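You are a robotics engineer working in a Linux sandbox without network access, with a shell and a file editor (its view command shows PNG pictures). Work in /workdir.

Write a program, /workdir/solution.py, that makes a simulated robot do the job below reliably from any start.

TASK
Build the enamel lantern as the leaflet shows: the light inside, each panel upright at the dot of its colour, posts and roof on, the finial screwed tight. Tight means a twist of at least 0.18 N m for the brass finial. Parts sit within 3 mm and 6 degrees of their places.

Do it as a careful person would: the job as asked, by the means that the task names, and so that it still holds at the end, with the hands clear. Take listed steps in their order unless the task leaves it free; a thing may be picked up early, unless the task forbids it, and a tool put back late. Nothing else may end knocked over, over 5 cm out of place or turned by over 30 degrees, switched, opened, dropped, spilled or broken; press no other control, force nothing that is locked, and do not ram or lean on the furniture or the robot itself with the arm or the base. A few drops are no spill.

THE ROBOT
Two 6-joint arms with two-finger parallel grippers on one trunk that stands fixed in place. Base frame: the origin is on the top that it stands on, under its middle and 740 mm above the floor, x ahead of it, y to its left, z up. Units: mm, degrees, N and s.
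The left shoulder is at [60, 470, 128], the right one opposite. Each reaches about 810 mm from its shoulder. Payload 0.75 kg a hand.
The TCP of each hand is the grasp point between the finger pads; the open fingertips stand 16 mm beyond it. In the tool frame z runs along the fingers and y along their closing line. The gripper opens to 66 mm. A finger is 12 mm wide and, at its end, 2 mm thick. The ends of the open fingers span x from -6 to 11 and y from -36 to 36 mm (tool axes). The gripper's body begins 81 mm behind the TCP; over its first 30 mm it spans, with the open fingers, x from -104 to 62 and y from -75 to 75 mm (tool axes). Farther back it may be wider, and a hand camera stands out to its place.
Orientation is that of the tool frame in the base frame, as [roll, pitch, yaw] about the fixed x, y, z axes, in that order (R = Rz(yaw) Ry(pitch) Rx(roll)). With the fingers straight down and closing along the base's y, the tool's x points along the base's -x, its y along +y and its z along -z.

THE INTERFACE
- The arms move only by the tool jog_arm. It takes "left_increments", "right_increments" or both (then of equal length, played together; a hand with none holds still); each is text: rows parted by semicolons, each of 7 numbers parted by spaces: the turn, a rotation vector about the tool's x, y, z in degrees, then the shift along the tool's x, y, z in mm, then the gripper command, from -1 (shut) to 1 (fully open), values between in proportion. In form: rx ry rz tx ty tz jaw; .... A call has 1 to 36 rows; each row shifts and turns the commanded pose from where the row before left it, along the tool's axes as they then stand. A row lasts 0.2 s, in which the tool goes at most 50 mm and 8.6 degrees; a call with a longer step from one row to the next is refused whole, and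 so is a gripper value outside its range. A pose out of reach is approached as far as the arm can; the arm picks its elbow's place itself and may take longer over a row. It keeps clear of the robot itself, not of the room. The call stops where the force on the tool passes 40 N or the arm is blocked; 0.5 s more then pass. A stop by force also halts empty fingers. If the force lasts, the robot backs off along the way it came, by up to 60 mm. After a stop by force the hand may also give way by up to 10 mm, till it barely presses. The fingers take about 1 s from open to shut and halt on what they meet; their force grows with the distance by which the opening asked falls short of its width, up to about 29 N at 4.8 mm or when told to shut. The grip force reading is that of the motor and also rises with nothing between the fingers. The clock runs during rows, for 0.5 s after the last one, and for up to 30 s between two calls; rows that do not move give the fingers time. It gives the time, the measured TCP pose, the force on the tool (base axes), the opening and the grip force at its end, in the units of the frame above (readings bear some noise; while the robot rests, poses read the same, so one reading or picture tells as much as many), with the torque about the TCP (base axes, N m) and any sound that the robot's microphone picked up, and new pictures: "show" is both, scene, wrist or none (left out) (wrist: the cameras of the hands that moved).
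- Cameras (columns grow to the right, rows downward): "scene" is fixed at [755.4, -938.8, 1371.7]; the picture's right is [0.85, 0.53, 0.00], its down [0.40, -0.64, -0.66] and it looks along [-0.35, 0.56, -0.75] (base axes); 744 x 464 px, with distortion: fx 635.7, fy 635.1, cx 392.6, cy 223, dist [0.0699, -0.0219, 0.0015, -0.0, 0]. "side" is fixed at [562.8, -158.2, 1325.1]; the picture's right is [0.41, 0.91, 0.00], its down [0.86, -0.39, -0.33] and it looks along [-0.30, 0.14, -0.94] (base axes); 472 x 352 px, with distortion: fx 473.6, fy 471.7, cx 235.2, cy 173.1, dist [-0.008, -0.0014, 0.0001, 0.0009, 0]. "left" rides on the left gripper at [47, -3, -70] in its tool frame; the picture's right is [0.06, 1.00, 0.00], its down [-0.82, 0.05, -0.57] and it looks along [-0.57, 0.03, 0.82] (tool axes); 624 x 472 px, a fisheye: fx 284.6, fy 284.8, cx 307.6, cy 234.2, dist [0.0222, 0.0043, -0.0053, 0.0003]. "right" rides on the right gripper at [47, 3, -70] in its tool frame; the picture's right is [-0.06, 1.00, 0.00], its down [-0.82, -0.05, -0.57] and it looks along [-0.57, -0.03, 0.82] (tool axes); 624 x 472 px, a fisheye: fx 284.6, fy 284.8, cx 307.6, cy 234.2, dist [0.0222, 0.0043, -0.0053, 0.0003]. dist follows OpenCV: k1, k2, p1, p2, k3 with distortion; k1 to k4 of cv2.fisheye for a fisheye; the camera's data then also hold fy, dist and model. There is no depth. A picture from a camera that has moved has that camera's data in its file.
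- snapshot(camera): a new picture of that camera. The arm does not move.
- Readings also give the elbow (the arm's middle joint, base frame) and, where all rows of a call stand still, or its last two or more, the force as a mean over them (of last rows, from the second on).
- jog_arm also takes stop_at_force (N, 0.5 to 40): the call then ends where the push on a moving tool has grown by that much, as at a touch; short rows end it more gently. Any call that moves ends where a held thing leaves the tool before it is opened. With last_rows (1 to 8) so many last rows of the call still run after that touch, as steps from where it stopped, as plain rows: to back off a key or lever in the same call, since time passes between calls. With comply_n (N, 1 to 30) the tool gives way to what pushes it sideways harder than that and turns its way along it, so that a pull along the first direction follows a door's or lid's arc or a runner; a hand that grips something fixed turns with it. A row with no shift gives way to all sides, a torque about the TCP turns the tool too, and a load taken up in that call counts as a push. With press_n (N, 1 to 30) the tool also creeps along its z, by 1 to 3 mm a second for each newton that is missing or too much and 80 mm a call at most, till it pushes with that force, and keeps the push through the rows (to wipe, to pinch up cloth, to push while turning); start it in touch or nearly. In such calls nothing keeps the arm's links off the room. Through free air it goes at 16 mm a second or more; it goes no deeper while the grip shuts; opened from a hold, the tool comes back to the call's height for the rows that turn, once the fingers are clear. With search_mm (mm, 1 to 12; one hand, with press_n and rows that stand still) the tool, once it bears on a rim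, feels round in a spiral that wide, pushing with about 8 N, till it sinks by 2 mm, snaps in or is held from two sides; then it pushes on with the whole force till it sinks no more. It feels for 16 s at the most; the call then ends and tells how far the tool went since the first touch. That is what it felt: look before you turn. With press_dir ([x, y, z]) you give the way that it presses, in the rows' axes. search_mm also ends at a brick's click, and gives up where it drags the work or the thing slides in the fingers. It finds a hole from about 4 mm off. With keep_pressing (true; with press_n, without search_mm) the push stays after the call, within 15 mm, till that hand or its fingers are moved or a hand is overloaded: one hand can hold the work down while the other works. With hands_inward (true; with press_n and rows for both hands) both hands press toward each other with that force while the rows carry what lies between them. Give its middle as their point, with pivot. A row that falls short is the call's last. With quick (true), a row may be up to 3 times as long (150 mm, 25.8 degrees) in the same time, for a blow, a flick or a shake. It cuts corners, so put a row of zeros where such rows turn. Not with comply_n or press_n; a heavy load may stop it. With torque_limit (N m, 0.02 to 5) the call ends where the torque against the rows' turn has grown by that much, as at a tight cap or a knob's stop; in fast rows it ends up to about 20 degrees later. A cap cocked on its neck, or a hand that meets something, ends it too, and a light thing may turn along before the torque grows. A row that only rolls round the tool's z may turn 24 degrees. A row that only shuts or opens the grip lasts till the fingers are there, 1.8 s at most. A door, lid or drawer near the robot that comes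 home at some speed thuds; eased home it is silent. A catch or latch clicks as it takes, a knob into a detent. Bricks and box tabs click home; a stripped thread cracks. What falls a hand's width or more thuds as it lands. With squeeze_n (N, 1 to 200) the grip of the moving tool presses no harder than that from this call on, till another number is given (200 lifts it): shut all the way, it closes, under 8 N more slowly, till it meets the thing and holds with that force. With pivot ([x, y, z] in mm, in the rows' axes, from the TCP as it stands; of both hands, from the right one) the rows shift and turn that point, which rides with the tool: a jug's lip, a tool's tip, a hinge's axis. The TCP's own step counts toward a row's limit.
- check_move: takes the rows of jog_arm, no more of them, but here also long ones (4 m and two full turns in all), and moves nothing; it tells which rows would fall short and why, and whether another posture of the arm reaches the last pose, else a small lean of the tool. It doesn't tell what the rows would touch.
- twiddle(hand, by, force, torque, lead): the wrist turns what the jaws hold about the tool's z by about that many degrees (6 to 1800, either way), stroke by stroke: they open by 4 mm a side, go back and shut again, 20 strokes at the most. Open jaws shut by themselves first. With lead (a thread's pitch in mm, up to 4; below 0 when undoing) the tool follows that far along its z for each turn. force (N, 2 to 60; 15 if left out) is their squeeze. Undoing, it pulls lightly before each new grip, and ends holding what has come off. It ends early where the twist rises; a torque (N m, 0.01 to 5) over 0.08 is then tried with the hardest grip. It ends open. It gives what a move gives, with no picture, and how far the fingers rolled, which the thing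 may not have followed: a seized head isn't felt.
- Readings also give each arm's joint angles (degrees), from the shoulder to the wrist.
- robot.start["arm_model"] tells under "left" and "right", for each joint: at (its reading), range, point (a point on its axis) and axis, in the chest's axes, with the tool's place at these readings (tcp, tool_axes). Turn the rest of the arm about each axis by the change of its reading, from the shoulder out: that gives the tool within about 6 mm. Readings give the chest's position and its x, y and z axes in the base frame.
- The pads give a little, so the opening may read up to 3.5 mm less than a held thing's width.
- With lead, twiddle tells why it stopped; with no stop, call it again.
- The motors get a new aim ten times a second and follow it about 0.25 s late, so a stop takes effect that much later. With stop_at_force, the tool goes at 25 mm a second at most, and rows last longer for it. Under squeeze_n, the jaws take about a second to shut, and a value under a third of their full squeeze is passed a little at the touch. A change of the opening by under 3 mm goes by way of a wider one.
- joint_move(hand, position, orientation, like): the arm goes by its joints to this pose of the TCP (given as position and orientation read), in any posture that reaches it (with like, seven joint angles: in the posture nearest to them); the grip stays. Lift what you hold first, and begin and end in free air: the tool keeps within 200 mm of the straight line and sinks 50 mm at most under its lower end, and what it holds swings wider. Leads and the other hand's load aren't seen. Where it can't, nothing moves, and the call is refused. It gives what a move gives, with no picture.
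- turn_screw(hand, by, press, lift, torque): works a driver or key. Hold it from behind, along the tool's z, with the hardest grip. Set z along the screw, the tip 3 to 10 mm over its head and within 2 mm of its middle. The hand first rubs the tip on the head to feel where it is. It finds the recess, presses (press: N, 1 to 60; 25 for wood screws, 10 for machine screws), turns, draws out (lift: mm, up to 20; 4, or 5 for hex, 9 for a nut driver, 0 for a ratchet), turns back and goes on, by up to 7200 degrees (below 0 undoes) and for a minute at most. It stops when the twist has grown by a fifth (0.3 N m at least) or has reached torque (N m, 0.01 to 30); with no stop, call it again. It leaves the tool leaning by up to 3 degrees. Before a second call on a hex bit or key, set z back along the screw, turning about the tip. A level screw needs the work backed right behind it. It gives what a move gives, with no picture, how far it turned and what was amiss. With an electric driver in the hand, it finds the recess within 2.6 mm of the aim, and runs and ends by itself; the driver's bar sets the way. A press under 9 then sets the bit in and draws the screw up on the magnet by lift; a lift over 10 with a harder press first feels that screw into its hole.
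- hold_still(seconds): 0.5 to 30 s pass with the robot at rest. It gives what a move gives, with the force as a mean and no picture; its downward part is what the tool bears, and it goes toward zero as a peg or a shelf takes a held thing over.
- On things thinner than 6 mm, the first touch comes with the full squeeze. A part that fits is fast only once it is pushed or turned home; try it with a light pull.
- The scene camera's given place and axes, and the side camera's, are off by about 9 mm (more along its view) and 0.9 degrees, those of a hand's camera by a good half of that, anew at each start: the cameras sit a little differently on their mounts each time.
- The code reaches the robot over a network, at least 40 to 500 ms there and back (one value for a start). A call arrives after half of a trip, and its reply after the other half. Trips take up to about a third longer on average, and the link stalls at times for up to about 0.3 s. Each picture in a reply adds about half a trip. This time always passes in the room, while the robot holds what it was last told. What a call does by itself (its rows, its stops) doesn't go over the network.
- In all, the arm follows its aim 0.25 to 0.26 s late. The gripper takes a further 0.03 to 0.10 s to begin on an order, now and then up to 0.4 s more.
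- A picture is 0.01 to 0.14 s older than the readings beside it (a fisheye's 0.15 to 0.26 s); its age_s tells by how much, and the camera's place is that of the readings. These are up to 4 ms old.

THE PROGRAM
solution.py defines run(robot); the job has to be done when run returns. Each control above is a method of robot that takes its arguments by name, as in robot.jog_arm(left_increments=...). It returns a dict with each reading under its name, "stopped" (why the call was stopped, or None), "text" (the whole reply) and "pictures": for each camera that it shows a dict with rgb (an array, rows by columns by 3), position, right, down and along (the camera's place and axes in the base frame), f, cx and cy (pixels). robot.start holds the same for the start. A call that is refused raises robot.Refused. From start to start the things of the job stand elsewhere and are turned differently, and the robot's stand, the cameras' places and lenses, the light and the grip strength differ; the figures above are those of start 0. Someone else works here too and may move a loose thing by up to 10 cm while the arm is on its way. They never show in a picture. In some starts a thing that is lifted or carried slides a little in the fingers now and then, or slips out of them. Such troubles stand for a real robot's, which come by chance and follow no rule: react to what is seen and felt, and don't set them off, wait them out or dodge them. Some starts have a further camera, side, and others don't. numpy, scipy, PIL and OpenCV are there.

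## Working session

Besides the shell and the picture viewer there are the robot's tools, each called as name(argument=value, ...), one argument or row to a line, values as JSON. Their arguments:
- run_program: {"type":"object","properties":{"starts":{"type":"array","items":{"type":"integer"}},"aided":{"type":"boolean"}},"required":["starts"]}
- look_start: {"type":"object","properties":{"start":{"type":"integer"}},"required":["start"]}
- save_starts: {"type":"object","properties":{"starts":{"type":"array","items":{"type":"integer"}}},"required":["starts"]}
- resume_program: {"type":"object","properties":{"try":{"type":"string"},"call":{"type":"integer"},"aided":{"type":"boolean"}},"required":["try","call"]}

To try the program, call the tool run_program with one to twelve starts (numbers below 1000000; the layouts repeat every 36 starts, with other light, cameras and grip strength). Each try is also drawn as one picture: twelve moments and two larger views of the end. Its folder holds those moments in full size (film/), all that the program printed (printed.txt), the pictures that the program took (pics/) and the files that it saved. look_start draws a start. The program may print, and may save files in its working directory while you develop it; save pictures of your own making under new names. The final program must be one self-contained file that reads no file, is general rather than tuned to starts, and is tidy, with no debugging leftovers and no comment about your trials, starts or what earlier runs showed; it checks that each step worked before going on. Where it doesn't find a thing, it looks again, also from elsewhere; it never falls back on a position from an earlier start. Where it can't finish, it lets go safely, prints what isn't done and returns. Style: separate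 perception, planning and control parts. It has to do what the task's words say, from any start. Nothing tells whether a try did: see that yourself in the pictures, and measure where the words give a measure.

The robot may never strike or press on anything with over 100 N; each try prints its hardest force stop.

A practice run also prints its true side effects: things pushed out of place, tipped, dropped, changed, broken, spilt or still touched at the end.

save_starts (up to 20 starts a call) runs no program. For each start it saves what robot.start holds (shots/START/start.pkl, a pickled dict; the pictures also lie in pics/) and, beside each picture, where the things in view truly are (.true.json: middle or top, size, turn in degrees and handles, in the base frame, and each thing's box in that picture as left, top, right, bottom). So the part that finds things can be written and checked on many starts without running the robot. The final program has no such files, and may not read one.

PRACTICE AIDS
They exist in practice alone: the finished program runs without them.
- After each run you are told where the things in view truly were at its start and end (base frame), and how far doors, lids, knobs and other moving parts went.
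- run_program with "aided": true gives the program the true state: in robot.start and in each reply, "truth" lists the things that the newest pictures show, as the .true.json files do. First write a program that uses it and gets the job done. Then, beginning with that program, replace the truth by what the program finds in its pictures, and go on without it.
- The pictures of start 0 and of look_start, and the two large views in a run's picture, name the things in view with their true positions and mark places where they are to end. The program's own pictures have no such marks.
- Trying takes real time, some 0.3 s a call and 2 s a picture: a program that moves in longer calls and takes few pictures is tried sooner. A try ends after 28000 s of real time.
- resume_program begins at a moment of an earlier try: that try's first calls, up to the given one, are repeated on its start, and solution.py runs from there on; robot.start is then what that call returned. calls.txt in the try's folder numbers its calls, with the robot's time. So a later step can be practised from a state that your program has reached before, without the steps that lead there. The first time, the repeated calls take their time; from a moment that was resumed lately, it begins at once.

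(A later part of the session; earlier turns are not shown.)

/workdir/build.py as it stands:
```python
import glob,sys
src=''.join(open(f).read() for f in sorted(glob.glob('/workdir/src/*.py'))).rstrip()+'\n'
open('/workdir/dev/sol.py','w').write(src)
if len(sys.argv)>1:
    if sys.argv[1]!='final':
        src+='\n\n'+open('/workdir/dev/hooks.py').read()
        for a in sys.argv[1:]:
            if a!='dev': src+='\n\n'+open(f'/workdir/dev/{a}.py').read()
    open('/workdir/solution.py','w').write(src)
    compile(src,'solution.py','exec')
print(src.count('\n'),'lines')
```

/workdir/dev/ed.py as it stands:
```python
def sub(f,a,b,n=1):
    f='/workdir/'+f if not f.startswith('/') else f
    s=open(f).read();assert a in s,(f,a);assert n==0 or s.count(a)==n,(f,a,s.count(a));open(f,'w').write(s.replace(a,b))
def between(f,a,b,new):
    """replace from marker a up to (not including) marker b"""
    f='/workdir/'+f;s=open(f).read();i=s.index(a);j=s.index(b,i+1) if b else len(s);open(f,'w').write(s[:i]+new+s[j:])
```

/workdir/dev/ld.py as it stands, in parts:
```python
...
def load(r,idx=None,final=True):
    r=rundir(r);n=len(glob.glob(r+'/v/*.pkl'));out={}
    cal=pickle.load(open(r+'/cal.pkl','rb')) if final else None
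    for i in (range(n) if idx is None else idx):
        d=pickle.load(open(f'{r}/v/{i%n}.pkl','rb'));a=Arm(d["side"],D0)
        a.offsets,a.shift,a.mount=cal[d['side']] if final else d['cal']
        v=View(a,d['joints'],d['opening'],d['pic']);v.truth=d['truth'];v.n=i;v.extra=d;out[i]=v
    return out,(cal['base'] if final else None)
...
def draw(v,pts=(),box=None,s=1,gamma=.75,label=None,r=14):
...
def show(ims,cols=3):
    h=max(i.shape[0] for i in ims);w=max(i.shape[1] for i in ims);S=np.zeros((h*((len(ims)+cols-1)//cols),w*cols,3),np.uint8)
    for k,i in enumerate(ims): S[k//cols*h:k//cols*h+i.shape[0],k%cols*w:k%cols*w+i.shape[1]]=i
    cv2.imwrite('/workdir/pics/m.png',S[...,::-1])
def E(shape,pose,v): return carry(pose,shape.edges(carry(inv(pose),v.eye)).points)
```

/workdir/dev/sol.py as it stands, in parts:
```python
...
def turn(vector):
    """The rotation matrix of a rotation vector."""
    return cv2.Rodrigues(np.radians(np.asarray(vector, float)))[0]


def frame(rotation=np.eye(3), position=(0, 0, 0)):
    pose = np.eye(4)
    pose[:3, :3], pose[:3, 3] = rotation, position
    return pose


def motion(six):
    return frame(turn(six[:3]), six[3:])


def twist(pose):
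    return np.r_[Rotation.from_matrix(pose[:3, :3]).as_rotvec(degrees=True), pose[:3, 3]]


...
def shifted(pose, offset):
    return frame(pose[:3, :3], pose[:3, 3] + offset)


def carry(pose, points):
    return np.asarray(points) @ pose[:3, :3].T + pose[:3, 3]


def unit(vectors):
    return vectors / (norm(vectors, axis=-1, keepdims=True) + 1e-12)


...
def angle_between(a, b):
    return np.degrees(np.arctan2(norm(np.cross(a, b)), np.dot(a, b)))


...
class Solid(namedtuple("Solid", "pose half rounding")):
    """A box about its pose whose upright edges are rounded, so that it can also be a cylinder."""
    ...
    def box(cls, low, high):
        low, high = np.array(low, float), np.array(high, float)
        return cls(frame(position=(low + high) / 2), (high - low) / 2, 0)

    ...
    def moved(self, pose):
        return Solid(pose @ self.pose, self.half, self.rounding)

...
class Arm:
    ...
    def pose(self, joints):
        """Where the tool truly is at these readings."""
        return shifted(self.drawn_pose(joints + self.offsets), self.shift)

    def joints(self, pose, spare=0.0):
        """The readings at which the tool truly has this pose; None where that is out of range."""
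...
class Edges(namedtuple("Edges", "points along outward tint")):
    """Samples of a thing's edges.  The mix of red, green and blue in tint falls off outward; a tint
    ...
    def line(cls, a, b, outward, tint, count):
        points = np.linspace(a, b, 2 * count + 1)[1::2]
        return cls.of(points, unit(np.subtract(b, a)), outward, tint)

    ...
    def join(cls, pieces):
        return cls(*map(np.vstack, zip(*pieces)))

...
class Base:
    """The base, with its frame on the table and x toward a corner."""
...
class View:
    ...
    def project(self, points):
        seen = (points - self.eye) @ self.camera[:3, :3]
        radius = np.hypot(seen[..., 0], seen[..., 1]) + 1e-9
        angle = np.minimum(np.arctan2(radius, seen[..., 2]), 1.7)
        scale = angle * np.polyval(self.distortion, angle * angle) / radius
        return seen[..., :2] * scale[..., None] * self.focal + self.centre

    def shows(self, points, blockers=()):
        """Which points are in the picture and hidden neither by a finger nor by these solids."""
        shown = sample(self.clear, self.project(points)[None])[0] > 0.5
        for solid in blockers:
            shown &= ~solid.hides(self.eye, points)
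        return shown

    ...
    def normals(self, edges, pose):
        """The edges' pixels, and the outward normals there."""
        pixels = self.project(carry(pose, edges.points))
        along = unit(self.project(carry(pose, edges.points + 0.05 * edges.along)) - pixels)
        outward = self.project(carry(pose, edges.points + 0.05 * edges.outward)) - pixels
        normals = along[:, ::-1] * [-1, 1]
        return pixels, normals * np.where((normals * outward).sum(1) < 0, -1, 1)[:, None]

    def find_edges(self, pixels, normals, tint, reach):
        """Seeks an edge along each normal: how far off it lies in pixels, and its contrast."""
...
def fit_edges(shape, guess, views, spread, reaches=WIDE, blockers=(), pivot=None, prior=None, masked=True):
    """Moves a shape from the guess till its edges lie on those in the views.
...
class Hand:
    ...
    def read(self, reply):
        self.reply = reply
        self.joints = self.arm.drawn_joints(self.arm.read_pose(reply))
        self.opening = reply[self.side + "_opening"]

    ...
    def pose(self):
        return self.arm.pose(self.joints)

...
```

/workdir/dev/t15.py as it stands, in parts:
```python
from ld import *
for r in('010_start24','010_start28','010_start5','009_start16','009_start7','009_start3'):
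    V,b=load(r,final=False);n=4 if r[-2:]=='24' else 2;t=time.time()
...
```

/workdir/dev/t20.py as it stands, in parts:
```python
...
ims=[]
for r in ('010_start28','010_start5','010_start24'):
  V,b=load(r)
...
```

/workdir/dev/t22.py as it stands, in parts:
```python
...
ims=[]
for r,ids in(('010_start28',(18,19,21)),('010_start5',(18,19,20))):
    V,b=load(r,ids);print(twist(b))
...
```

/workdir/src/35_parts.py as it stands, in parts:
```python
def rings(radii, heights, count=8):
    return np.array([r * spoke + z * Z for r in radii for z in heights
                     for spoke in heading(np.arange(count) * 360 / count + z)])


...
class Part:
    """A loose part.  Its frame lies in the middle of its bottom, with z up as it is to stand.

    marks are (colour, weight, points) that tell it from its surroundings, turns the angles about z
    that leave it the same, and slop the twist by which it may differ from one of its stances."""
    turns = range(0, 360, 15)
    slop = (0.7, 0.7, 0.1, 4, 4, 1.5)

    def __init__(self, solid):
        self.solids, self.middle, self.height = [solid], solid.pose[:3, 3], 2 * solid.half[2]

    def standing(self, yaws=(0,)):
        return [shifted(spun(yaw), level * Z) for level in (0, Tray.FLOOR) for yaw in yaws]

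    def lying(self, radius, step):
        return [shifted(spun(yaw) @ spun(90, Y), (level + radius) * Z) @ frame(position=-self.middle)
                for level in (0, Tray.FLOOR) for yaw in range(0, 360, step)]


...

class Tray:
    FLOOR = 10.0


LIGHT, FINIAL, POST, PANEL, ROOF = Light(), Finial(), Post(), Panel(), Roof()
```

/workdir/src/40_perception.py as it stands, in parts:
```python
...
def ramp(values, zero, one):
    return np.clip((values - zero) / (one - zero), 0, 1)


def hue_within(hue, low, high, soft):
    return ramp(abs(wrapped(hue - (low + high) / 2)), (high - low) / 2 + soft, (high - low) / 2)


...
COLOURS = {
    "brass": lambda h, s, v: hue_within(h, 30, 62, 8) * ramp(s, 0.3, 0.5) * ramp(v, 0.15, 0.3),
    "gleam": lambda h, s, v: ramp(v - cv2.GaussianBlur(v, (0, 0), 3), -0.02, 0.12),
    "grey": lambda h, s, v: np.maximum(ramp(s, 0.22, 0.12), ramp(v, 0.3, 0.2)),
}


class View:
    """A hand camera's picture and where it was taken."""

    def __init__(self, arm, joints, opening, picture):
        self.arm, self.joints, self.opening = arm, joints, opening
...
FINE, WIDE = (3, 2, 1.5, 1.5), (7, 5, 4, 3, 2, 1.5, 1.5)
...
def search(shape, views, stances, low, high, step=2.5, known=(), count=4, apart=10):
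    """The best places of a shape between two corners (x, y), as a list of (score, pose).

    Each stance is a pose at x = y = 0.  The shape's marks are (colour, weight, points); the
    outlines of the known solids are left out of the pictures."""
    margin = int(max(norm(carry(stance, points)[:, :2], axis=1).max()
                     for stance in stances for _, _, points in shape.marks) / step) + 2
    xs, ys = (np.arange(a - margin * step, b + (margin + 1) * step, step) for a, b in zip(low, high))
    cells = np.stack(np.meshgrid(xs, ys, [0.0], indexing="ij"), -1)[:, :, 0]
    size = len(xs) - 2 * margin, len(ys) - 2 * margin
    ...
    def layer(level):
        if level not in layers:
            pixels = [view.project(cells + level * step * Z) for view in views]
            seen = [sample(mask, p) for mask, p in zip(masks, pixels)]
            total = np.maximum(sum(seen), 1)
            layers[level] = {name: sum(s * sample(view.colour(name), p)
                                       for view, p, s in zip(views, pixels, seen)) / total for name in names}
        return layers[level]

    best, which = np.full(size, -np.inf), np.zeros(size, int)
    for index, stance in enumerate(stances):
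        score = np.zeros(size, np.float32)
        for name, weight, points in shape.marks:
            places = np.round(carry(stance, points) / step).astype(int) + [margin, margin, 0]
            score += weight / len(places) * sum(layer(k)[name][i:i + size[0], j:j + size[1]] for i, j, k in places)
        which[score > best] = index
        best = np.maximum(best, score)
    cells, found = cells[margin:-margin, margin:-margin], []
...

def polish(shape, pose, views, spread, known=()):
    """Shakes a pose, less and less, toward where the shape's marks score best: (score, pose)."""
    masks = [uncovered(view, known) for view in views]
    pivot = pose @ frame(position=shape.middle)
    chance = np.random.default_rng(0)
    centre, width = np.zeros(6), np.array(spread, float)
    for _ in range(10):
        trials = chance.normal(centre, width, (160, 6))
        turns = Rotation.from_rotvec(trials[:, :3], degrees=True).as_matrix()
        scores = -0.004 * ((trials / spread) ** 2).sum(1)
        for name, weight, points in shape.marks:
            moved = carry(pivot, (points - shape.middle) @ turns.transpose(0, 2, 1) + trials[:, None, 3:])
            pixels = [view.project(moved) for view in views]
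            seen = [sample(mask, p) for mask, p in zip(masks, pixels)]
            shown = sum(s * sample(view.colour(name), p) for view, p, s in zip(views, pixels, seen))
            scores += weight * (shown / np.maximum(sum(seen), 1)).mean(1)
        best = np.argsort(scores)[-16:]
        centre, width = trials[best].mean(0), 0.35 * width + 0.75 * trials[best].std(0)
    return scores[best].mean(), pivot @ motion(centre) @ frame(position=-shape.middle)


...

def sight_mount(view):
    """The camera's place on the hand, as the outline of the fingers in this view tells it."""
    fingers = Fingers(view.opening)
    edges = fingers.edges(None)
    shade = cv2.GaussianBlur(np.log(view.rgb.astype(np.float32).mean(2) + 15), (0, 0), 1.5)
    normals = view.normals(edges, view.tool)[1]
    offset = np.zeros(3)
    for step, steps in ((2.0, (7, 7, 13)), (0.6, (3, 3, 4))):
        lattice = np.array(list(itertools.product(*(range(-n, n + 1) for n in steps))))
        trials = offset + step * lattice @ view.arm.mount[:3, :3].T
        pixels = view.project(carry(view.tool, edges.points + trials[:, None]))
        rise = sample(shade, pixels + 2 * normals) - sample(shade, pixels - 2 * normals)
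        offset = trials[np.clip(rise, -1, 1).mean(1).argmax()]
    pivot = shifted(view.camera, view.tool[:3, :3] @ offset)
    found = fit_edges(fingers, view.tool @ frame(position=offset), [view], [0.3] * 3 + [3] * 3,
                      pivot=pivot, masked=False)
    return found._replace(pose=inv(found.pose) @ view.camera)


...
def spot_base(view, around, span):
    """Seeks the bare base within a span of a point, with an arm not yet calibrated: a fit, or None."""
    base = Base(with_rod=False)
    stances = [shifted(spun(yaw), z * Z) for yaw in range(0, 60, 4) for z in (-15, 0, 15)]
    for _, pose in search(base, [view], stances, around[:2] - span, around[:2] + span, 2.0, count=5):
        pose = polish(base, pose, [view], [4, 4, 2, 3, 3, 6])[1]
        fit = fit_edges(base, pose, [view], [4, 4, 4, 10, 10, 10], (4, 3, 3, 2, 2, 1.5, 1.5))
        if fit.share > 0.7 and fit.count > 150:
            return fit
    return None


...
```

View /workdir/pics/m.png

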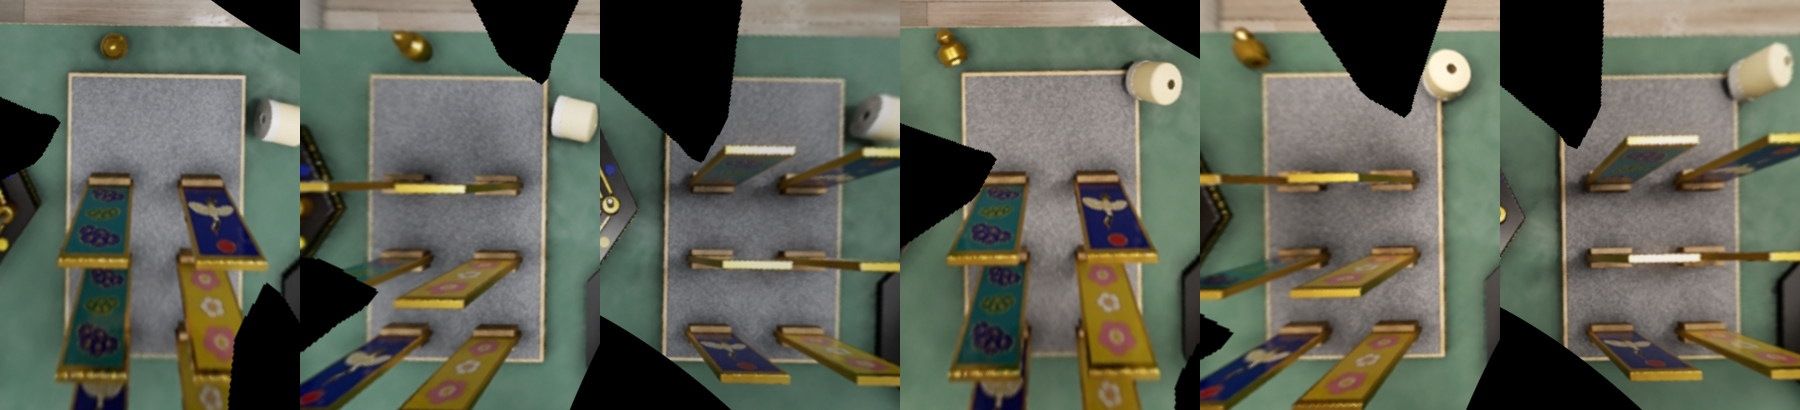

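```bash
cd /workdir/dev; cat > t23.py <<'E'
from shapes0 import *
class Tr:
    def __init__(s,g): s.g=g
    def edges(s,eye):
        a,b,w,h=s.g;P=[]
        for out,al in((a*X,b*Y),(-a*X,b*Y),(b*Y,a*X),(-b*Y,a*X)):
            u=unit(out)
            if (eye-out)@u<0: P.append(Edges.line(out-al+h*Z,out+al+h*Z,u,(1,0,0),30))
            if (eye-out)@u>-0.0*norm(eye-out) or 0: P.append(Edges.line(out-w*u-al+h*Z,out-w*u+al+h*Z,-u,(.8,0,-.5),30))
            else: P.append(Edges.line(out-w*u-al+10*Z,out-w*u+al+10*Z,-u,(.5,0,-.8),30))
        return Edges.join(P)
ims=[]
for r in('010_start28','010_start5'):
  V,b=load(r);print(r)
  for ids,c,g in(((2,3,4,5,6,7,18,19,20,21),(163,-236,0),[143,88,3,14]),):
    g=np.array(g,float)
    for i in ids:
        v=V[i];f=fit_edges(Tr(g),frame(position=c),[v],[2,2,2,8,8,8],(12,9,7,5,4,3,2,1.5,1.5))
        print(i,v.joints.round(0),twist(f.pose),round(f.share,2),f.count,np.sqrt(np.diag(inv(f.information))))
        if r=='010_start28' and i>=18: ims.append(draw(v,[(E(Tr(g),f.pose,v),(255,0,255))],s=.75))
show(ims,4)
E
python3 t23.py
```

```text
010_start28
2 [60. -4. 94. 17. 80. 28.] [   0.03   -0.06   -0.97  157.54 -232.52   -0.04] 0.6 72 [0.4  0.52 0.11 0.4  0.12 0.99]
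3 [ 88.  -2.  92.  -6.  71. 120.] [  -0.1    -0.3    -0.98  157.28 -233.3    -2.71] 0.57 96 [0.17 0.29 0.09 0.13 0.24 0.55]
4 [ 79.  29.  42.   5. 108. 111.] [  -0.38   -0.36   -0.94  158.36 -232.28   -1.59] 0.52 92 [0.15 0.23 0.14 0.18 0.29 0.37]
5 [  69.   32.   36.   -5.  110. -112.] [  -0.31   -0.3    -0.79  160.85 -232.62   -0.26] 0.58 71 [0.25 0.3  0.13 0.12 0.47 0.63]
6 [  86.    8.   76.  -21.   81. -124.] [  -0.25   -0.31   -0.9   158.86 -232.92   -1.28] 0.56 82 [0.26 0.37 0.11 0.3  0.27 0.28]
7 [  60.   -1.   90.    6.   71. -121.] [  -0.61    0.08   -0.94  160.04 -233.9    -0.36] 0.63 71 [0.57 0.47 0.09 0.1  0.24 0.51]
18 [  51.   12.   71.   -6.  116. -102.] [   4.63    1.9    -1.34  162.41 -234.76    6.02] 0.46 91 [0.32 0.16 0.1  0.15 0.16 0.38]
19 [ 19. -26. 111.  15. 105. -38.] [   0.37   -0.23   -0.88  161.56 -235.63   -0.66] 0.62 124 [0.14 0.22 0.1  0.2  0.17 0.26]
20 [102. -23. 109. -17. 107.  37.] [   0.23    0.15   -0.9   159.22 -237.69   -0.63] 0.49 105 [0.23 0.28 0.06 0.1  0.11 0.62]
21 [ 72.   9.  73.   4. 116. 103.] [  -0.68   -0.55   -0.95  160.42 -233.71   -1.9 ] 0.5 90 [0.23 0.26 0.11 0.27 0.16 0.37]
010_start5
2 [62. -2. 92. 17. 79. 30.] [  -0.03    0.01    0.76  161.17 -229.66    0.42] 0.57 76 [0.34 0.71 0.1  0.49 0.12 1.07]
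3 [ 79.  33.  37.   5. 110. 111.] [  -0.24   -0.13    0.86  161.68 -228.95   -1.64] 0.52 82 [0.21 0.25 0.14 0.18 0.38 0.38]
4 [ 87.  -2.  91.  -5.  69. 120.] [   0.01   -0.31    0.83  160.17 -230.28   -2.85] 0.58 83 [0.26 0.5  0.13 0.12 0.35 1.05]
5 [ 57.  29.  48.  17. 118. -26.] [   4.52   -2.06    1.17  164.29 -228.75   -4.22] 0.63 52 [0.99 1.28 0.16 0.14 0.48 2.93]
6 [  70.   26.   48.   -6.  104. -112.] [  -0.44   -0.13    1.04  164.28 -229.49   -0.37] 0.53 72 [0.25 0.35 0.13 0.12 0.42 0.59]
7 [  85.    6.   80.  -21.   80. -124.] [  -0.46    0.04    0.82  162.51 -229.79   -1.16] 0.56 89 [0.25 0.38 0.12 0.31 0.24 0.28]
18 [  50.    9.   77.   -7.  116. -103.] [   4.37    1.88    0.37  164.95 -231.64    5.41] 0.41 82 [0.3  0.15 0.09 0.14 0.15 0.38]
19 [ 23. -28. 112.  15. 106. -36.] [   0.48   -0.13    0.81  164.71 -232.79   -0.05] 0.64 119 [0.16 0.23 0.12 0.28 0.18 0.3 ]
20 [ 72.  13.  73.   2. 116. 101.] [  -0.65   -0.16    0.88  163.18 -230.95   -1.6 ] 0.51 93 [0.2  0.27 0.11 0.28 0.17 0.32]
21 [114. -21. 113. -22.  95. 111.] [  -0.38    0.19    0.8   161.46 -233.58   -1.37] 0.4 85 [0.48 0.11 0.09 0.16 0.16 0.3 ]
```

View /workdir/pics/m.png

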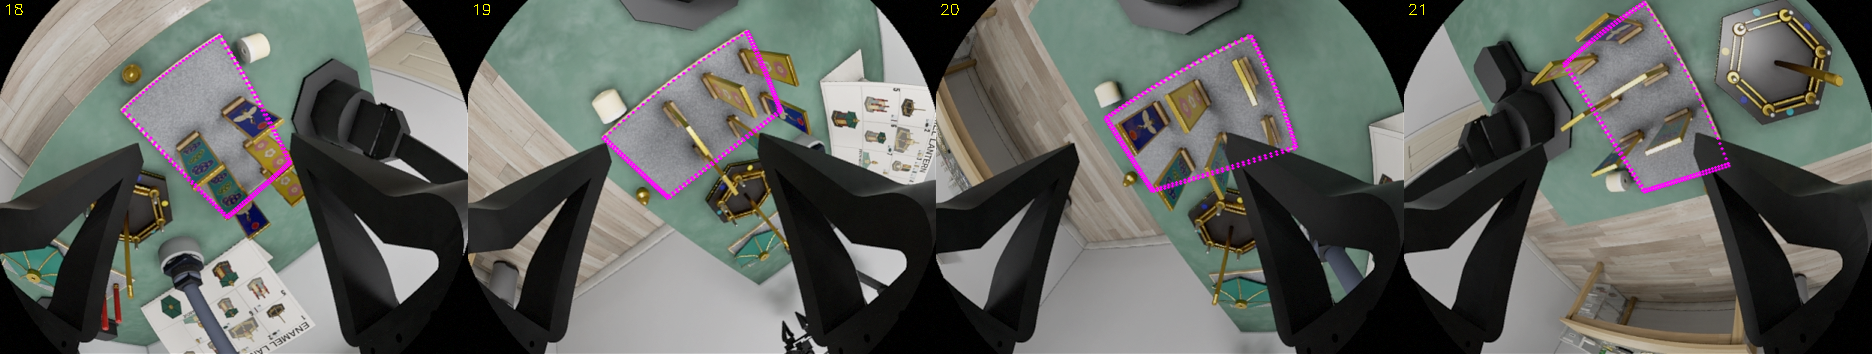

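```bash
cd /workdir/dev; cat > t24.py <<'E'
from shapes0 import *
exec(open('t23.py').read().split('ims=[]')[0])
from scipy.optimize import least_squares
import copy
def bundle(r,extra=False,ids=(2,3,4,5,6,7,18,19,20,21,29,30,31)):
  V,b=load(r);arm=V[2].arm
  vs=[V[i] for i in ids]
  for v in vs: v.arm=arm
  off0,sh0,m0=arm.offsets.copy(),arm.shift.copy(),arm.mount.copy()
  g=np.array([143,88,3,14.]);T=frame(turn((-.9 if '28' in r else .8)*Z),(160,-234,0) if '28' in r else (163,-230,0));B=b
  x=np.zeros(6+6+3+3+4+6)
  sg=np.r_[2,1,1,3,2,4, [.15]*3,.5,.5,.8, 2,9,9, 2,9,9, 3,3,1,3, 1,1,1,1,1,1]
  def app(x):
    arm.offsets=off0+x[:6];arm.mount=m0@motion(x[6:12]);arm.shift=sh0+(x[22:25]*3 if extra else 0)
    for v in vs: v.tool=arm.pose(v.joints);v.camera=v.tool@arm.mount;v.eye=v.camera[:3,3]
    return B@motion([0,0,*x[12:15],0]),T@motion([0,0,*x[15:18],0]),g+x[18:22]
  for reach in(6,4,3,2,2):
    Bp,Tp,gg=app(x);M=[]
    for v in vs:
      for k,(sh,P) in enumerate(((Base(),Bp),(Tr(gg),Tp))):
        eye=carry(inv(P),v.eye);e=sh.edges(eye);ok=v.shows(carry(P,e.points),[Solid.box((x0-6,y0-26,0),(x0+6,y0+26,127)) for x0 in(48,123,198) for y0 in(-187,-277)])
        px,nr=v.normals(e,P);d,c=v.find_edges(px,nr,e.tint,reach);ok&=c>12
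        M.append((v,k,eye,ok,(px+d[:,None]*nr)[ok],nr[ok],e.points[ok]))
    def res(x,split=False):
      Bp,Tp,gg=app(x);out=[]
      for v,k,eye,ok,px,nr,pts in M:
        if k:
            p2=Tr(gg).edges(eye).points
            pts=p2[ok] if len(p2)==len(ok) else pts
        out.append(((v.project(carry((Bp,Tp)[k],pts))-px)*nr).sum(1))
      return out if split else np.r_[np.concatenate(out),2*x/sg]
    x=least_squares(res,x,loss='cauchy',f_scale=.3*reach,max_nfev=6,x_scale=sg).x
  print(r,'off',off0,'+',x[:6],'mount',x[6:12],'B',x[12:15],'T',x[15:18],g+x[18:22],x[22:25]*3)
  o=res(x,True)
  print(' '.join(f'{M[i][0].n}:{np.median(abs(o[i])) if len(o[i])>30 else 0:.2f}/{np.median(abs(o[i+1])):.2f}' for i in range(0,len(M),2)))
for r in('010_start28','010_start5'):
    bundle(r);bundle(r,True)
E
python3 t24.py 2>&1 | grep -v Warn
```

```text
  return _methods._mean(a, axis=axis, dtype=dtype,
  ret = ret.dtype.type(ret / rcount)
010_start28 off [-0.76 -0.45 -0.24  1.37  2.23  0.23] + [ 0.06  0.15 -0.2  -0.2   0.07 -0.57] mount [-0.04 -0.02 -0.01 -0.71 -0.05  0.22] B [ 0.62  0.87 -0.26] T [ 0.47  2.14 -1.  ] [144.67  90.03   3.92   9.03] [0. 0. 0.]
2:0.22/0.19 3:0.22/0.19 4:0.28/0.29 5:0.26/0.19 6:0.20/0.13 7:0.26/0.26 18:0.37/0.11 19:0.40/0.27 20:0.41/0.36 21:0.23/0.25 29:0.56/0.43 30:0.32/0.23 31:0.49/0.28
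010_start28 off [-0.76 -0.45 -0.24  1.37  2.23  0.23] + [ 0.03  0.16 -0.19 -0.2   0.07 -0.57] mount [-0.04 -0.02 -0.01 -0.7  -0.06  0.23] B [ 0.59  0.84 -0.21] T [ 0.44  2.   -0.96] [144.67  90.02   3.92   9.06] [-0.25  0.08  0.08]
2:0.22/0.19 3:0.22/0.19 4:0.28/0.31 5:0.26/0.20 6:0.20/0.13 7:0.25/0.26 18:0.36/0.12 19:0.40/0.26 20:0.40/0.36 21:0.24/0.24 29:0.55/0.45 30:0.31/0.22 31:0.49/0.28
010_start5 off [ 0.   -0.26 -0.17  2.59  0.37  2.23] + [ 0.1   0.06 -0.06 -0.24  0.08 -0.34] mount [ 0.03 -0.05 -0.01 -0.07  0.52 -0.2 ] B [ 0.42  0.28 -0.82] T [ 0.4   1.7  -2.57] [144.79  90.01   4.03   9.39] [0. 0. 0.]
2:0.25/0.14 3:0.27/0.21 4:0.28/0.15 5:0.23/0.25 6:0.25/0.19 7:0.21/0.17 18:0.38/0.22 19:0.41/0.13 20:0.18/0.20 21:0.36/0.32 29:0.47/0.20 30:0.38/0.35 31:0.00/nan
010_start5 off [ 0.   -0.26 -0.17  2.59  0.37  2.23] + [ 0.08  0.07 -0.06 -0.24  0.07 -0.34] mount [ 0.03 -0.05 -0.01 -0.07  0.52 -0.19] B [ 0.4   0.33 -0.66] T [ 0.38  1.58 -2.41] [144.8   90.01   4.05   9.39] [-0.21  0.2   0.06]
2:0.25/0.14 3:0.27/0.22 4:0.27/0.16 5:0.23/0.26 6:0.25/0.19 7:0.21/0.17 18:0.37/0.21 19:0.41/0.12 20:0.18/0.19 21:0.36/0.31 29:0.48/0.19 30:0.38/0.33 31:0.00/nan
```

```bash
cd /workdir; cat > /tmp/e.py <<'E'
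import sys;sys.path.insert(0,'/workdir/dev')
from ed import *
sub('src/35_parts.py','''class Tray:
    FLOOR = 10.0


''','')
sub('src/35_parts.py','Tray.FLOOR','TRAY_TOP',0)
sub('src/35_parts.py','def rings(','TRAY_TOP = 10.0\n\n\ndef rings(')
sub('src/40_perception.py','''    "grey": lambda h, s, v: np.maximum(ramp(s, 0.22, 0.12), ramp(v, 0.3, 0.2)),
''','''    "grey": lambda h, s, v: np.maximum(ramp(s, 0.22, 0.12), ramp(v, 0.3, 0.2)),
    "red": lambda h, s, v: hue_within(h, -14, 12, 8) * ramp(s, 0.25, 0.45) * ramp(v, 0.1, 0.2),
    "blue": lambda h, s, v: hue_within(h, 215, 260, 12) * ramp(s, 0.25, 0.45) * ramp(v, 0.05, 0.12),
    "teal": lambda h, s, v: hue_within(h, 158, 195, 10) * ramp(s, 0.35, 0.6) * ramp(v, 0.05, 0.12),
    "cream": lambda h, s, v: hue_within(h, 33, 65, 10) * ramp(s, 0.55, 0.42) * ramp(s, 0.03, 0.1) * ramp(v, 0.4, 0.55),
    "pale": lambda h, s, v: ramp(s, 0.5, 0.38) * ramp(v, 0.5, 0.68) * (1 - hue_within(h, 100, 180, 20) * ramp(s, 0.1, 0.2)),
    "enamel": lambda h, s, v: np.max([COLOURS[name](h, s, v) for name in ("brass", "blue", "teal")], 0),
''')
E
python3 /tmp/e.py; python3 build.py; cd dev; cat > t25.py <<'E'
from ld import *
ims=[]
for r,o in(('010_start28',0),('010_start5',0),('010_start24',2),('009_start16',0),('009_start7',0),('009_start3',0)):
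  V,b=load(r);known=[s.moved(b) for s in Base().solids]
  TR={(t['name'],tuple(t['centre'])):t for v in V.values() for t in v.truth or []}
  L=[V[i+o] for i in range(14,18)];R=[V[i+o] for i in range(18,22)]
  if any(v.arm.side!='left' for v in L): print(r,'skip',[v.arm.side[0] for v in V.values()]);continue
  print(r)
  for part,vs,lo,hi,n in((POST,L,(-20,100),(360,420),6),(ROOF,L,(-20,100),(360,420),1),(PANEL,R,(-20,-420),(360,-60),6),(LIGHT,R,(-20,-420),(360,-60),1),(FINIAL,R,(-20,-420),(360,-60),1)):
    t0=time.time();c=search(part,vs,part.stances,lo,hi,known=known,count=n+2,apart=max(part.width*.7,14));t1=time.time();out=''
    tr=np.array([t['centre'] for t in TR.values() if part.name in t['name'].split()[-1]],float)
    for k,(s,p) in enumerate(c):
        bl=known+[x.moved(q) for j,(_,q) in enumerate(c[:n]) if j!=k for x in part.solids]
        s2,p2=polish(part,p,vs,part.slop,known)
        f=fit_edges(part,p2,vs,part.slop,blockers=bl,pivot=p2@frame(position=part.middle))
        m=carry(f.pose,part.height/2*Z);e=(tr-m)[norm(tr-m,axis=1).argmin()]
        out+=f' {s:.2f}/{s2:.2f}/{f.share:.2f}'+(str(e.round().astype(int)).replace(' ','_') if norm(e)<15 else 'X')
    print(' ',part.name,f'{t1-t0:.1f}s {time.time()-t1:.1f}s',out)
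    if part in(PANEL,LIGHT,FINIAL): known=known+[x.moved(q) for _,q in c[:n] for x in part.solids]
E
python3 t25.py
```

```text
1164 lines
010_start28
  post 0.1s 0.6s  0.85/0.86/0.63[-3_-2__2] 0.79/0.81/0.70[_0_-2__1] 0.76/0.78/0.73[_1_-2__1] 0.75/0.78/0.72[-2_-1__1] 0.72/0.72/0.73[_0_-1__1] 0.69/0.72/0.74[_1_-1__1] 0.42/0.71/0.38[-1_-3_12] 0.42/0.73/0.19[-3_-4__9]
  roof 0.2s 0.5s  1.03/1.11/0.99[-1__1__1] 0.65/0.74/0.23X 0.64/0.72/0.24X
  panel 0.2s 0.5s  1.25/1.34/0.42[5_0_3] 1.24/1.28/0.65[_5_-1__2] 0.93/0.97/0.56[_2_-2__1] 0.89/0.98/0.64[7_2_1] 0.75/0.86/0.64[4_0_1] 0.72/0.77/0.56[_7_-2__1] 0.66/0.72/0.24X 0.63/0.66/0.28X
  light 0.2s 0.3s  1.02/1.10/0.78[_6__2_-1] 0.91/0.93/0.28X 0.85/0.87/0.21X
  finial 0.1s 0.2s  0.63/0.70/0.50X 0.25/0.57/0.24[-1_-1__8] 0.21/0.56/0.42[_8__7_-5]
010_start5
  post 0.1s 0.6s  0.81/0.81/0.73[_7_-1__2] 0.81/0.81/0.78[_7_-1__0] 0.80/0.80/0.78[_7_-1__1] 0.74/0.74/0.74[_8_-2__1] 0.72/0.73/0.73[_7_-2__1] 0.71/0.73/0.71[_7_-2__0] 0.32/0.77/0.78[8_0_1] 0.32/0.64/0.41[_7_-2_12]
  roof 0.1s 0.5s  1.03/1.13/1.00[_7_-2_-1] 0.62/0.63/0.39X 0.60/0.59/0.22X
  panel 0.2s 0.5s  1.25/1.26/0.50[_4_-1__1] 1.22/1.31/0.44[_3_-2__1] 1.06/1.12/0.54[_4_-2__2] 1.00/1.02/0.54[_4_-2__2] 0.82/0.95/0.57[_4_-3__0] 0.81/0.86/0.55[_3_-2__0] 0.68/0.77/0.26X 0.68/0.75/0.13X
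  light 0.2s 0.2s  1.16/1.18/0.48[_3_-7_-1] 0.87/0.92/0.33X 0.84/0.88/0.17X
  finial 0.1s 0.2s  0.66/0.70/0.86[_4_-5__1] 0.49/0.61/0.94[12__3_-6] 0.33/0.56/0.89[11_-4__8]
010_start24
  post 0.1s 0.6s  0.80/0.80/0.69[-8__1__1] 0.78/0.79/0.68[-7__1__1] 0.78/0.78/0.68[-7__1__1] 0.77/0.80/0.82[-7__1__1] 0.75/0.78/0.68[-7__1__1] 0.73/0.75/0.68[-7__1__1] 0.36/0.75/0.57[-6__1__2] 0.33/0.71/0.27[-9_-1_10]
  roof 0.1s 0.5s  1.07/1.22/0.99[-7__2__1] 0.69/0.72/0.21X 0.67/0.70/0.18X
  panel 0.2s 0.5s  1.16/1.26/0.52[-4__3__2] 1.15/1.19/0.49[-4__3__2] 0.97/1.02/0.55[-7__1__2] 0.89/0.98/0.56[-6__2__2] 0.80/0.83/0.53[-7__1__1] 0.80/0.91/0.57[-5__1__1] 0.61/0.68/0.25X 0.59/0.62/0.10X
  light 0.2s 0.3s  0.99/1.01/0.41[-4_-3__1] 0.90/0.98/0.20X 0.90/0.95/0.20X
  finial 0.1s 0.2s  0.63/0.70/0.91[-4__2__0] 0.33/0.56/0.49[0_6_3] 0.22/0.57/0.44[-9_-6__9]
009_start16
  post 0.1s 0.6s  0.72/0.75/0.65[_0__4_-5] 0.70/0.73/0.53[_0__2_-6] 0.68/0.71/0.46[6_0_3] 0.64/0.66/0.32[9_3_0] 0.63/0.64/0.25[_5_-1__3] 0.62/0.65/0.46[7_0_2] 0.32/0.34/0.15X 0.32/0.60/0.25[_5_-1__2]
  roof 0.2s 0.5s  0.86/0.96/0.62[_4__0_-4] 0.59/0.62/0.26X 0.55/0.63/0.25X
  panel 0.2s 0.5s  1.25/1.34/0.46[1_2_1] 1.22/1.30/0.56[-1__3__1] 1.07/1.13/0.62[1_0_1] 0.99/1.04/0.60[1_3_1] 0.86/0.98/0.60[2_0_1] 0.67/0.82/0.27X 0.66/0.83/0.14X 0.66/0.75/0.71[1_1_1]
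  light 0.2s 0.2s  1.08/1.17/0.83[-1__0_-1] 0.86/0.89/0.25X 0.86/0.86/0.22X
  finial 0.1s 0.3s  0.63/0.69/0.89[_3__1_-2] 0.40/0.45/0.40X 0.31/0.64/0.58[5_7_1]
009_start7
  post 0.1s 0.6s  0.76/0.80/0.69[_6_-3__2] 0.75/0.78/0.56[_7_-2__2] 0.75/0.79/0.64[_5_-3__2] 0.74/0.78/0.53[_6_-3__1] 0.74/0.76/0.61[_6_-3__1] 0.72/0.73/0.57[_6_-3__1] 0.32/0.34/0.10X 0.30/0.29/0.01X
  roof 0.2s 0.5s  0.99/1.10/0.74[_7_-4__3] 0.67/0.66/0.16X 0.59/0.62/0.18X
  panel 0.2s 0.5s  1.28/1.32/0.45[_1_-1__8] 1.26/1.37/0.48[-1_-4__1] 0.92/0.97/0.55[_3_-2__1] 0.92/1.00/0.53[_1_-3__1] 0.68/0.70/0.18X 0.68/0.76/0.38X 0.66/0.77/0.22X 0.62/0.63/0.26X
  light 0.2s 0.3s  1.16/1.17/0.53[_2_-2_-1] 0.93/0.97/0.31X 0.92/0.98/0.22X
  finial 0.1s 0.3s  0.66/0.70/0.77[_1_-2__1] 0.41/0.58/0.94[_3__7_-8] 0.36/0.44/0.33XTraceback (most recent call last):
  File "/workdir/dev/t25.py", line 6, in <module>
    L=[V[i+o] for i in range(14,18)];R=[V[i+o] for i in range(18,22)]
       ~^^^^^
KeyError: 16
```

```bash
cd /workdir; cat > /tmp/e.py <<'E'
import sys;sys.path.insert(0,'/workdir/dev')
from ed import *
f='src/40_perception.py'
between(f,'    best, which = np.full','def polish','''    scores = np.zeros((len(stances), *size), np.float32)
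    for score, stance in zip(scores, stances):
        for name, weight, points in shape.marks:
            places = np.round(carry(stance, points) / step).astype(int) + [margin, margin, 0]
            score += weight / len(places) * sum(layer(k)[name][i:i + size[0], j:j + size[1]] for i, j, k in places)
    cells, found = cells[margin:-margin, margin:-margin], []
    while len(found) < count and scores.max() > 0:
        index, i, j = np.unravel_index(scores.argmax(), scores.shape)
        found.append(shifted(stances[index], cells[i, j]))
        near = norm(cells - cells[i, j], axis=2) < apart
        for score, stance in zip(scores, stances):
            if angle_between(stance[:3, 2], stances[index][:3, 2]) < 40:
                score[near] = 0
    return found


''')
sub(f,'as a list of (score, pose).','as a list of poses.')
sub(f,'for _, pose in search(base','for pose in search(base')
sub(f,'total = np.maximum(sum(seen), 1)','total = np.maximum(sum(seen), min(2, len(views)))')
sub(f,'(shown / np.maximum(sum(seen), 1))','(shown / np.maximum(sum(seen), min(2, len(views))))')
sub(f,'def sight_mount(','''def fit_part(part, guess, views, blockers, slop=None, reaches=WIDE):
    return fit_edges(part, guess, views, part.slop if slop is None else slop, reaches, blockers,
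                     pivot=guess @ frame(position=part.middle))


def find_part(part, stances, views, low, high, known):
    """The pose of a part that the known solids do not account for; None if the views show none."""
    best, most = None, part.least_score
    for pose in search(part, views, stances, low, high, known=known, count=6):
        score, pose = polish(part, pose, views, part.slop, known)
        fit = fit_part(part, pose, views, known)
        print('   ',part.name,round(score,2),round(fit.share,2),carry(fit.pose,part.middle).round(),fit.pose[:3,2]) if DEBUG else 0
        if fit.share > 0.35 and score + fit.share > most:
            best, most = fit.pose, score + fit.share
    return best


DEBUG=0
def sight_mount(''')
sub('src/35_parts.py','    turns = range(0, 360, 15)\n','    turns = range(0, 360, 15)\n    least_score = 1.0\n')
E
python3 /tmp/e.py; python3 build.py; cd dev; cat > t25.py <<'E'
from ld import *
ims=[]
for r,o in(('010_start28',0),('010_start5',0),('010_start24',2),('009_start16',0),('009_start7',0)):
  V,b=load(r);known=[s.moved(b) for s in Base().solids]
  TR={(t['name'],tuple(t['centre'])):t for v in V.values() for t in v.truth or []}
  L=[V[i+o] for i in range(14,18)];R=[V[i+o] for i in range(18,22)]
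  print(r)
  for part,vs,lo,hi,n in((POST,L,(-20,100),(360,420),6),(ROOF,L,(-20,100),(360,420),1),(PANEL,R,(-20,-420),(360,-60),6),(LIGHT,R,(-20,-420),(360,-60),1),(FINIAL,R,(-20,-420),(360,-60),1)):
    t0=time.time();out=''
    tr=[t for t in TR.values() if part.name in t['name'].split()[-1]];trc=np.array([t['centre'] for t in tr],float)
    for k in range(n+1):
        p=find_part(part,part.stances,vs,lo,hi,known)
        if p is None: out+=' None';break
        s2=polish(part,p,vs,[.01]*6,known)[0];f=fit_part(part,p,vs,known,reaches=FINE)
        m=carry(p,part.height/2*Z);j=norm(trc-m,axis=1).argmin();e=trc[j]-m
        out+=f' {s2:.2f}/{f.share:.2f}'+(str(e.round().astype(int)).replace(' ','_') if norm(e)<15 else 'X'+str(m.round()))
        if n==1: out+=f" tilt {angle_between(p[:3,2],Z):.0f}/{tr[j]['tilt']}"
        if k<n: known=known+[x.moved(p) for x in part.solids]
    print(' ',part.name,f'{time.time()-t0:.1f}s',out)
E
python3 t25.py
```

```text
1183 lines
010_start28
  post 3.9s  0.78/0.70[_0_-2__1] 0.74/0.73[_1_-2__1] 0.76/0.72[-2_-1__1] 0.82/0.64[-3_-2__2] 0.75/0.73[_0_-1__1] 0.71/0.75[_1_-1__1] None
  roof 2.6s  1.10/0.99[-1__1__1] tilt 0/0 None
  panel 4.8s  1.17/0.61[_6_-1__2] 1.20/0.46[6_0_3] 0.87/0.64[7_2_1] 0.91/0.51[_2_-3__1] 0.79/0.64[4_0_1] 0.68/0.58[_3_-1__3] None
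  light 1.7s  1.04/0.78[_6__2_-1] tilt 92/90 None
  finial 1.5s  0.54/0.74[_2__0_12] tilt 164/0 None
010_start5
  post 3.9s  0.79/0.73[_7_-1__0] 0.75/0.74[_8_-2__1] 0.75/0.74[_7_-2__1] 0.82/0.77[_7_-1__1] 0.73/0.71[_7_-2__0] 0.83/0.73[_8_-1__2] None
  roof 2.6s  1.13/1.00[_7_-2_-1] tilt 0/0 None
  panel 4.7s  1.21/0.48[_4_-1__1] 1.27/0.43[_3_-2__1] 1.08/0.53[_4_-2__1] 0.96/0.51[_4_-2__2] 0.86/0.54[_4_-3__0] 0.64/0.57[_2_-2__0] None
  light 1.7s  1.07/0.95[_4_-4_-2] tilt 27/26 None
  finial 1.5s  0.68/0.89[_4_-5__1] tilt 97/90 None
010_start24
  post 4.3s  0.78/0.70[-7__1__1] 0.79/0.68[-7__1__1] 0.77/0.65[-8__1__1] 0.76/0.69[-7__1__1] 0.75/0.68[-7__1__1] 0.84/0.68[-7__1__1] None
  roof 2.8s  1.22/0.99[-7__2__1] tilt 0/0 None
  panel 5.1s  1.14/0.48[-4__3__2] 1.17/0.47[-4__3__2] 0.91/0.56[-7__1__2] 0.88/0.51[-6__2__2] 0.85/0.58[-5__1__1] 0.80/0.55[-7__1__1] None
  light 1.8s  0.98/0.93[-5__1__1] tilt 29/28 None
  finial 1.6s  0.68/0.90[-4__2__0] tilt 14/0 None
009_start16
  post 3.1s  0.75/0.63[_0__4_-5] 0.72/0.49[_0__2_-6] 0.60/0.45[6_0_3] 0.55/0.41[8_1_2] None
  roof 2.8s  0.96/0.62[_4__0_-4] tilt 0/0 None
  panel 5.1s  1.22/0.58[0_3_1] 1.22/0.51[1_2_1] 1.09/0.61[1_0_2] 0.94/0.60[2_3_1] 0.84/0.61[2_0_1] 0.53/0.51[5_2_5] None
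  light 1.8s  1.08/0.83[-1__0_-1] tilt 90/90 None
  finial 1.6s  0.56/0.89[_3__1_-2] tilt 9/0 None
009_start7
  post 4.1s  0.78/0.59[_6_-3__2] 0.75/0.54[_7_-2__2] 0.77/0.57[_5_-3__2] 0.80/0.53[_6_-3__1] 0.70/0.55[_6_-3__1] 0.69/0.57[_6_-3__1] None
  roof 2.8s  1.09/0.73[_7_-4__3] tilt 1/0 None
  panel 5.0s  1.28/0.48[-1_-1__5] 1.13/0.41[_0_-4__1] 0.94/0.53[_1_-3__1] 0.93/0.54[_3_-2__1] 0.65/0.55[_4_-3__1] 0.63/0.60[-1_-4__0] None
  light 1.7s  1.10/0.55[_0_-2__0] tilt 84/26 None
  finial 1.6s  0.66/0.76[_1_-2__2] tilt 105/90 None
```

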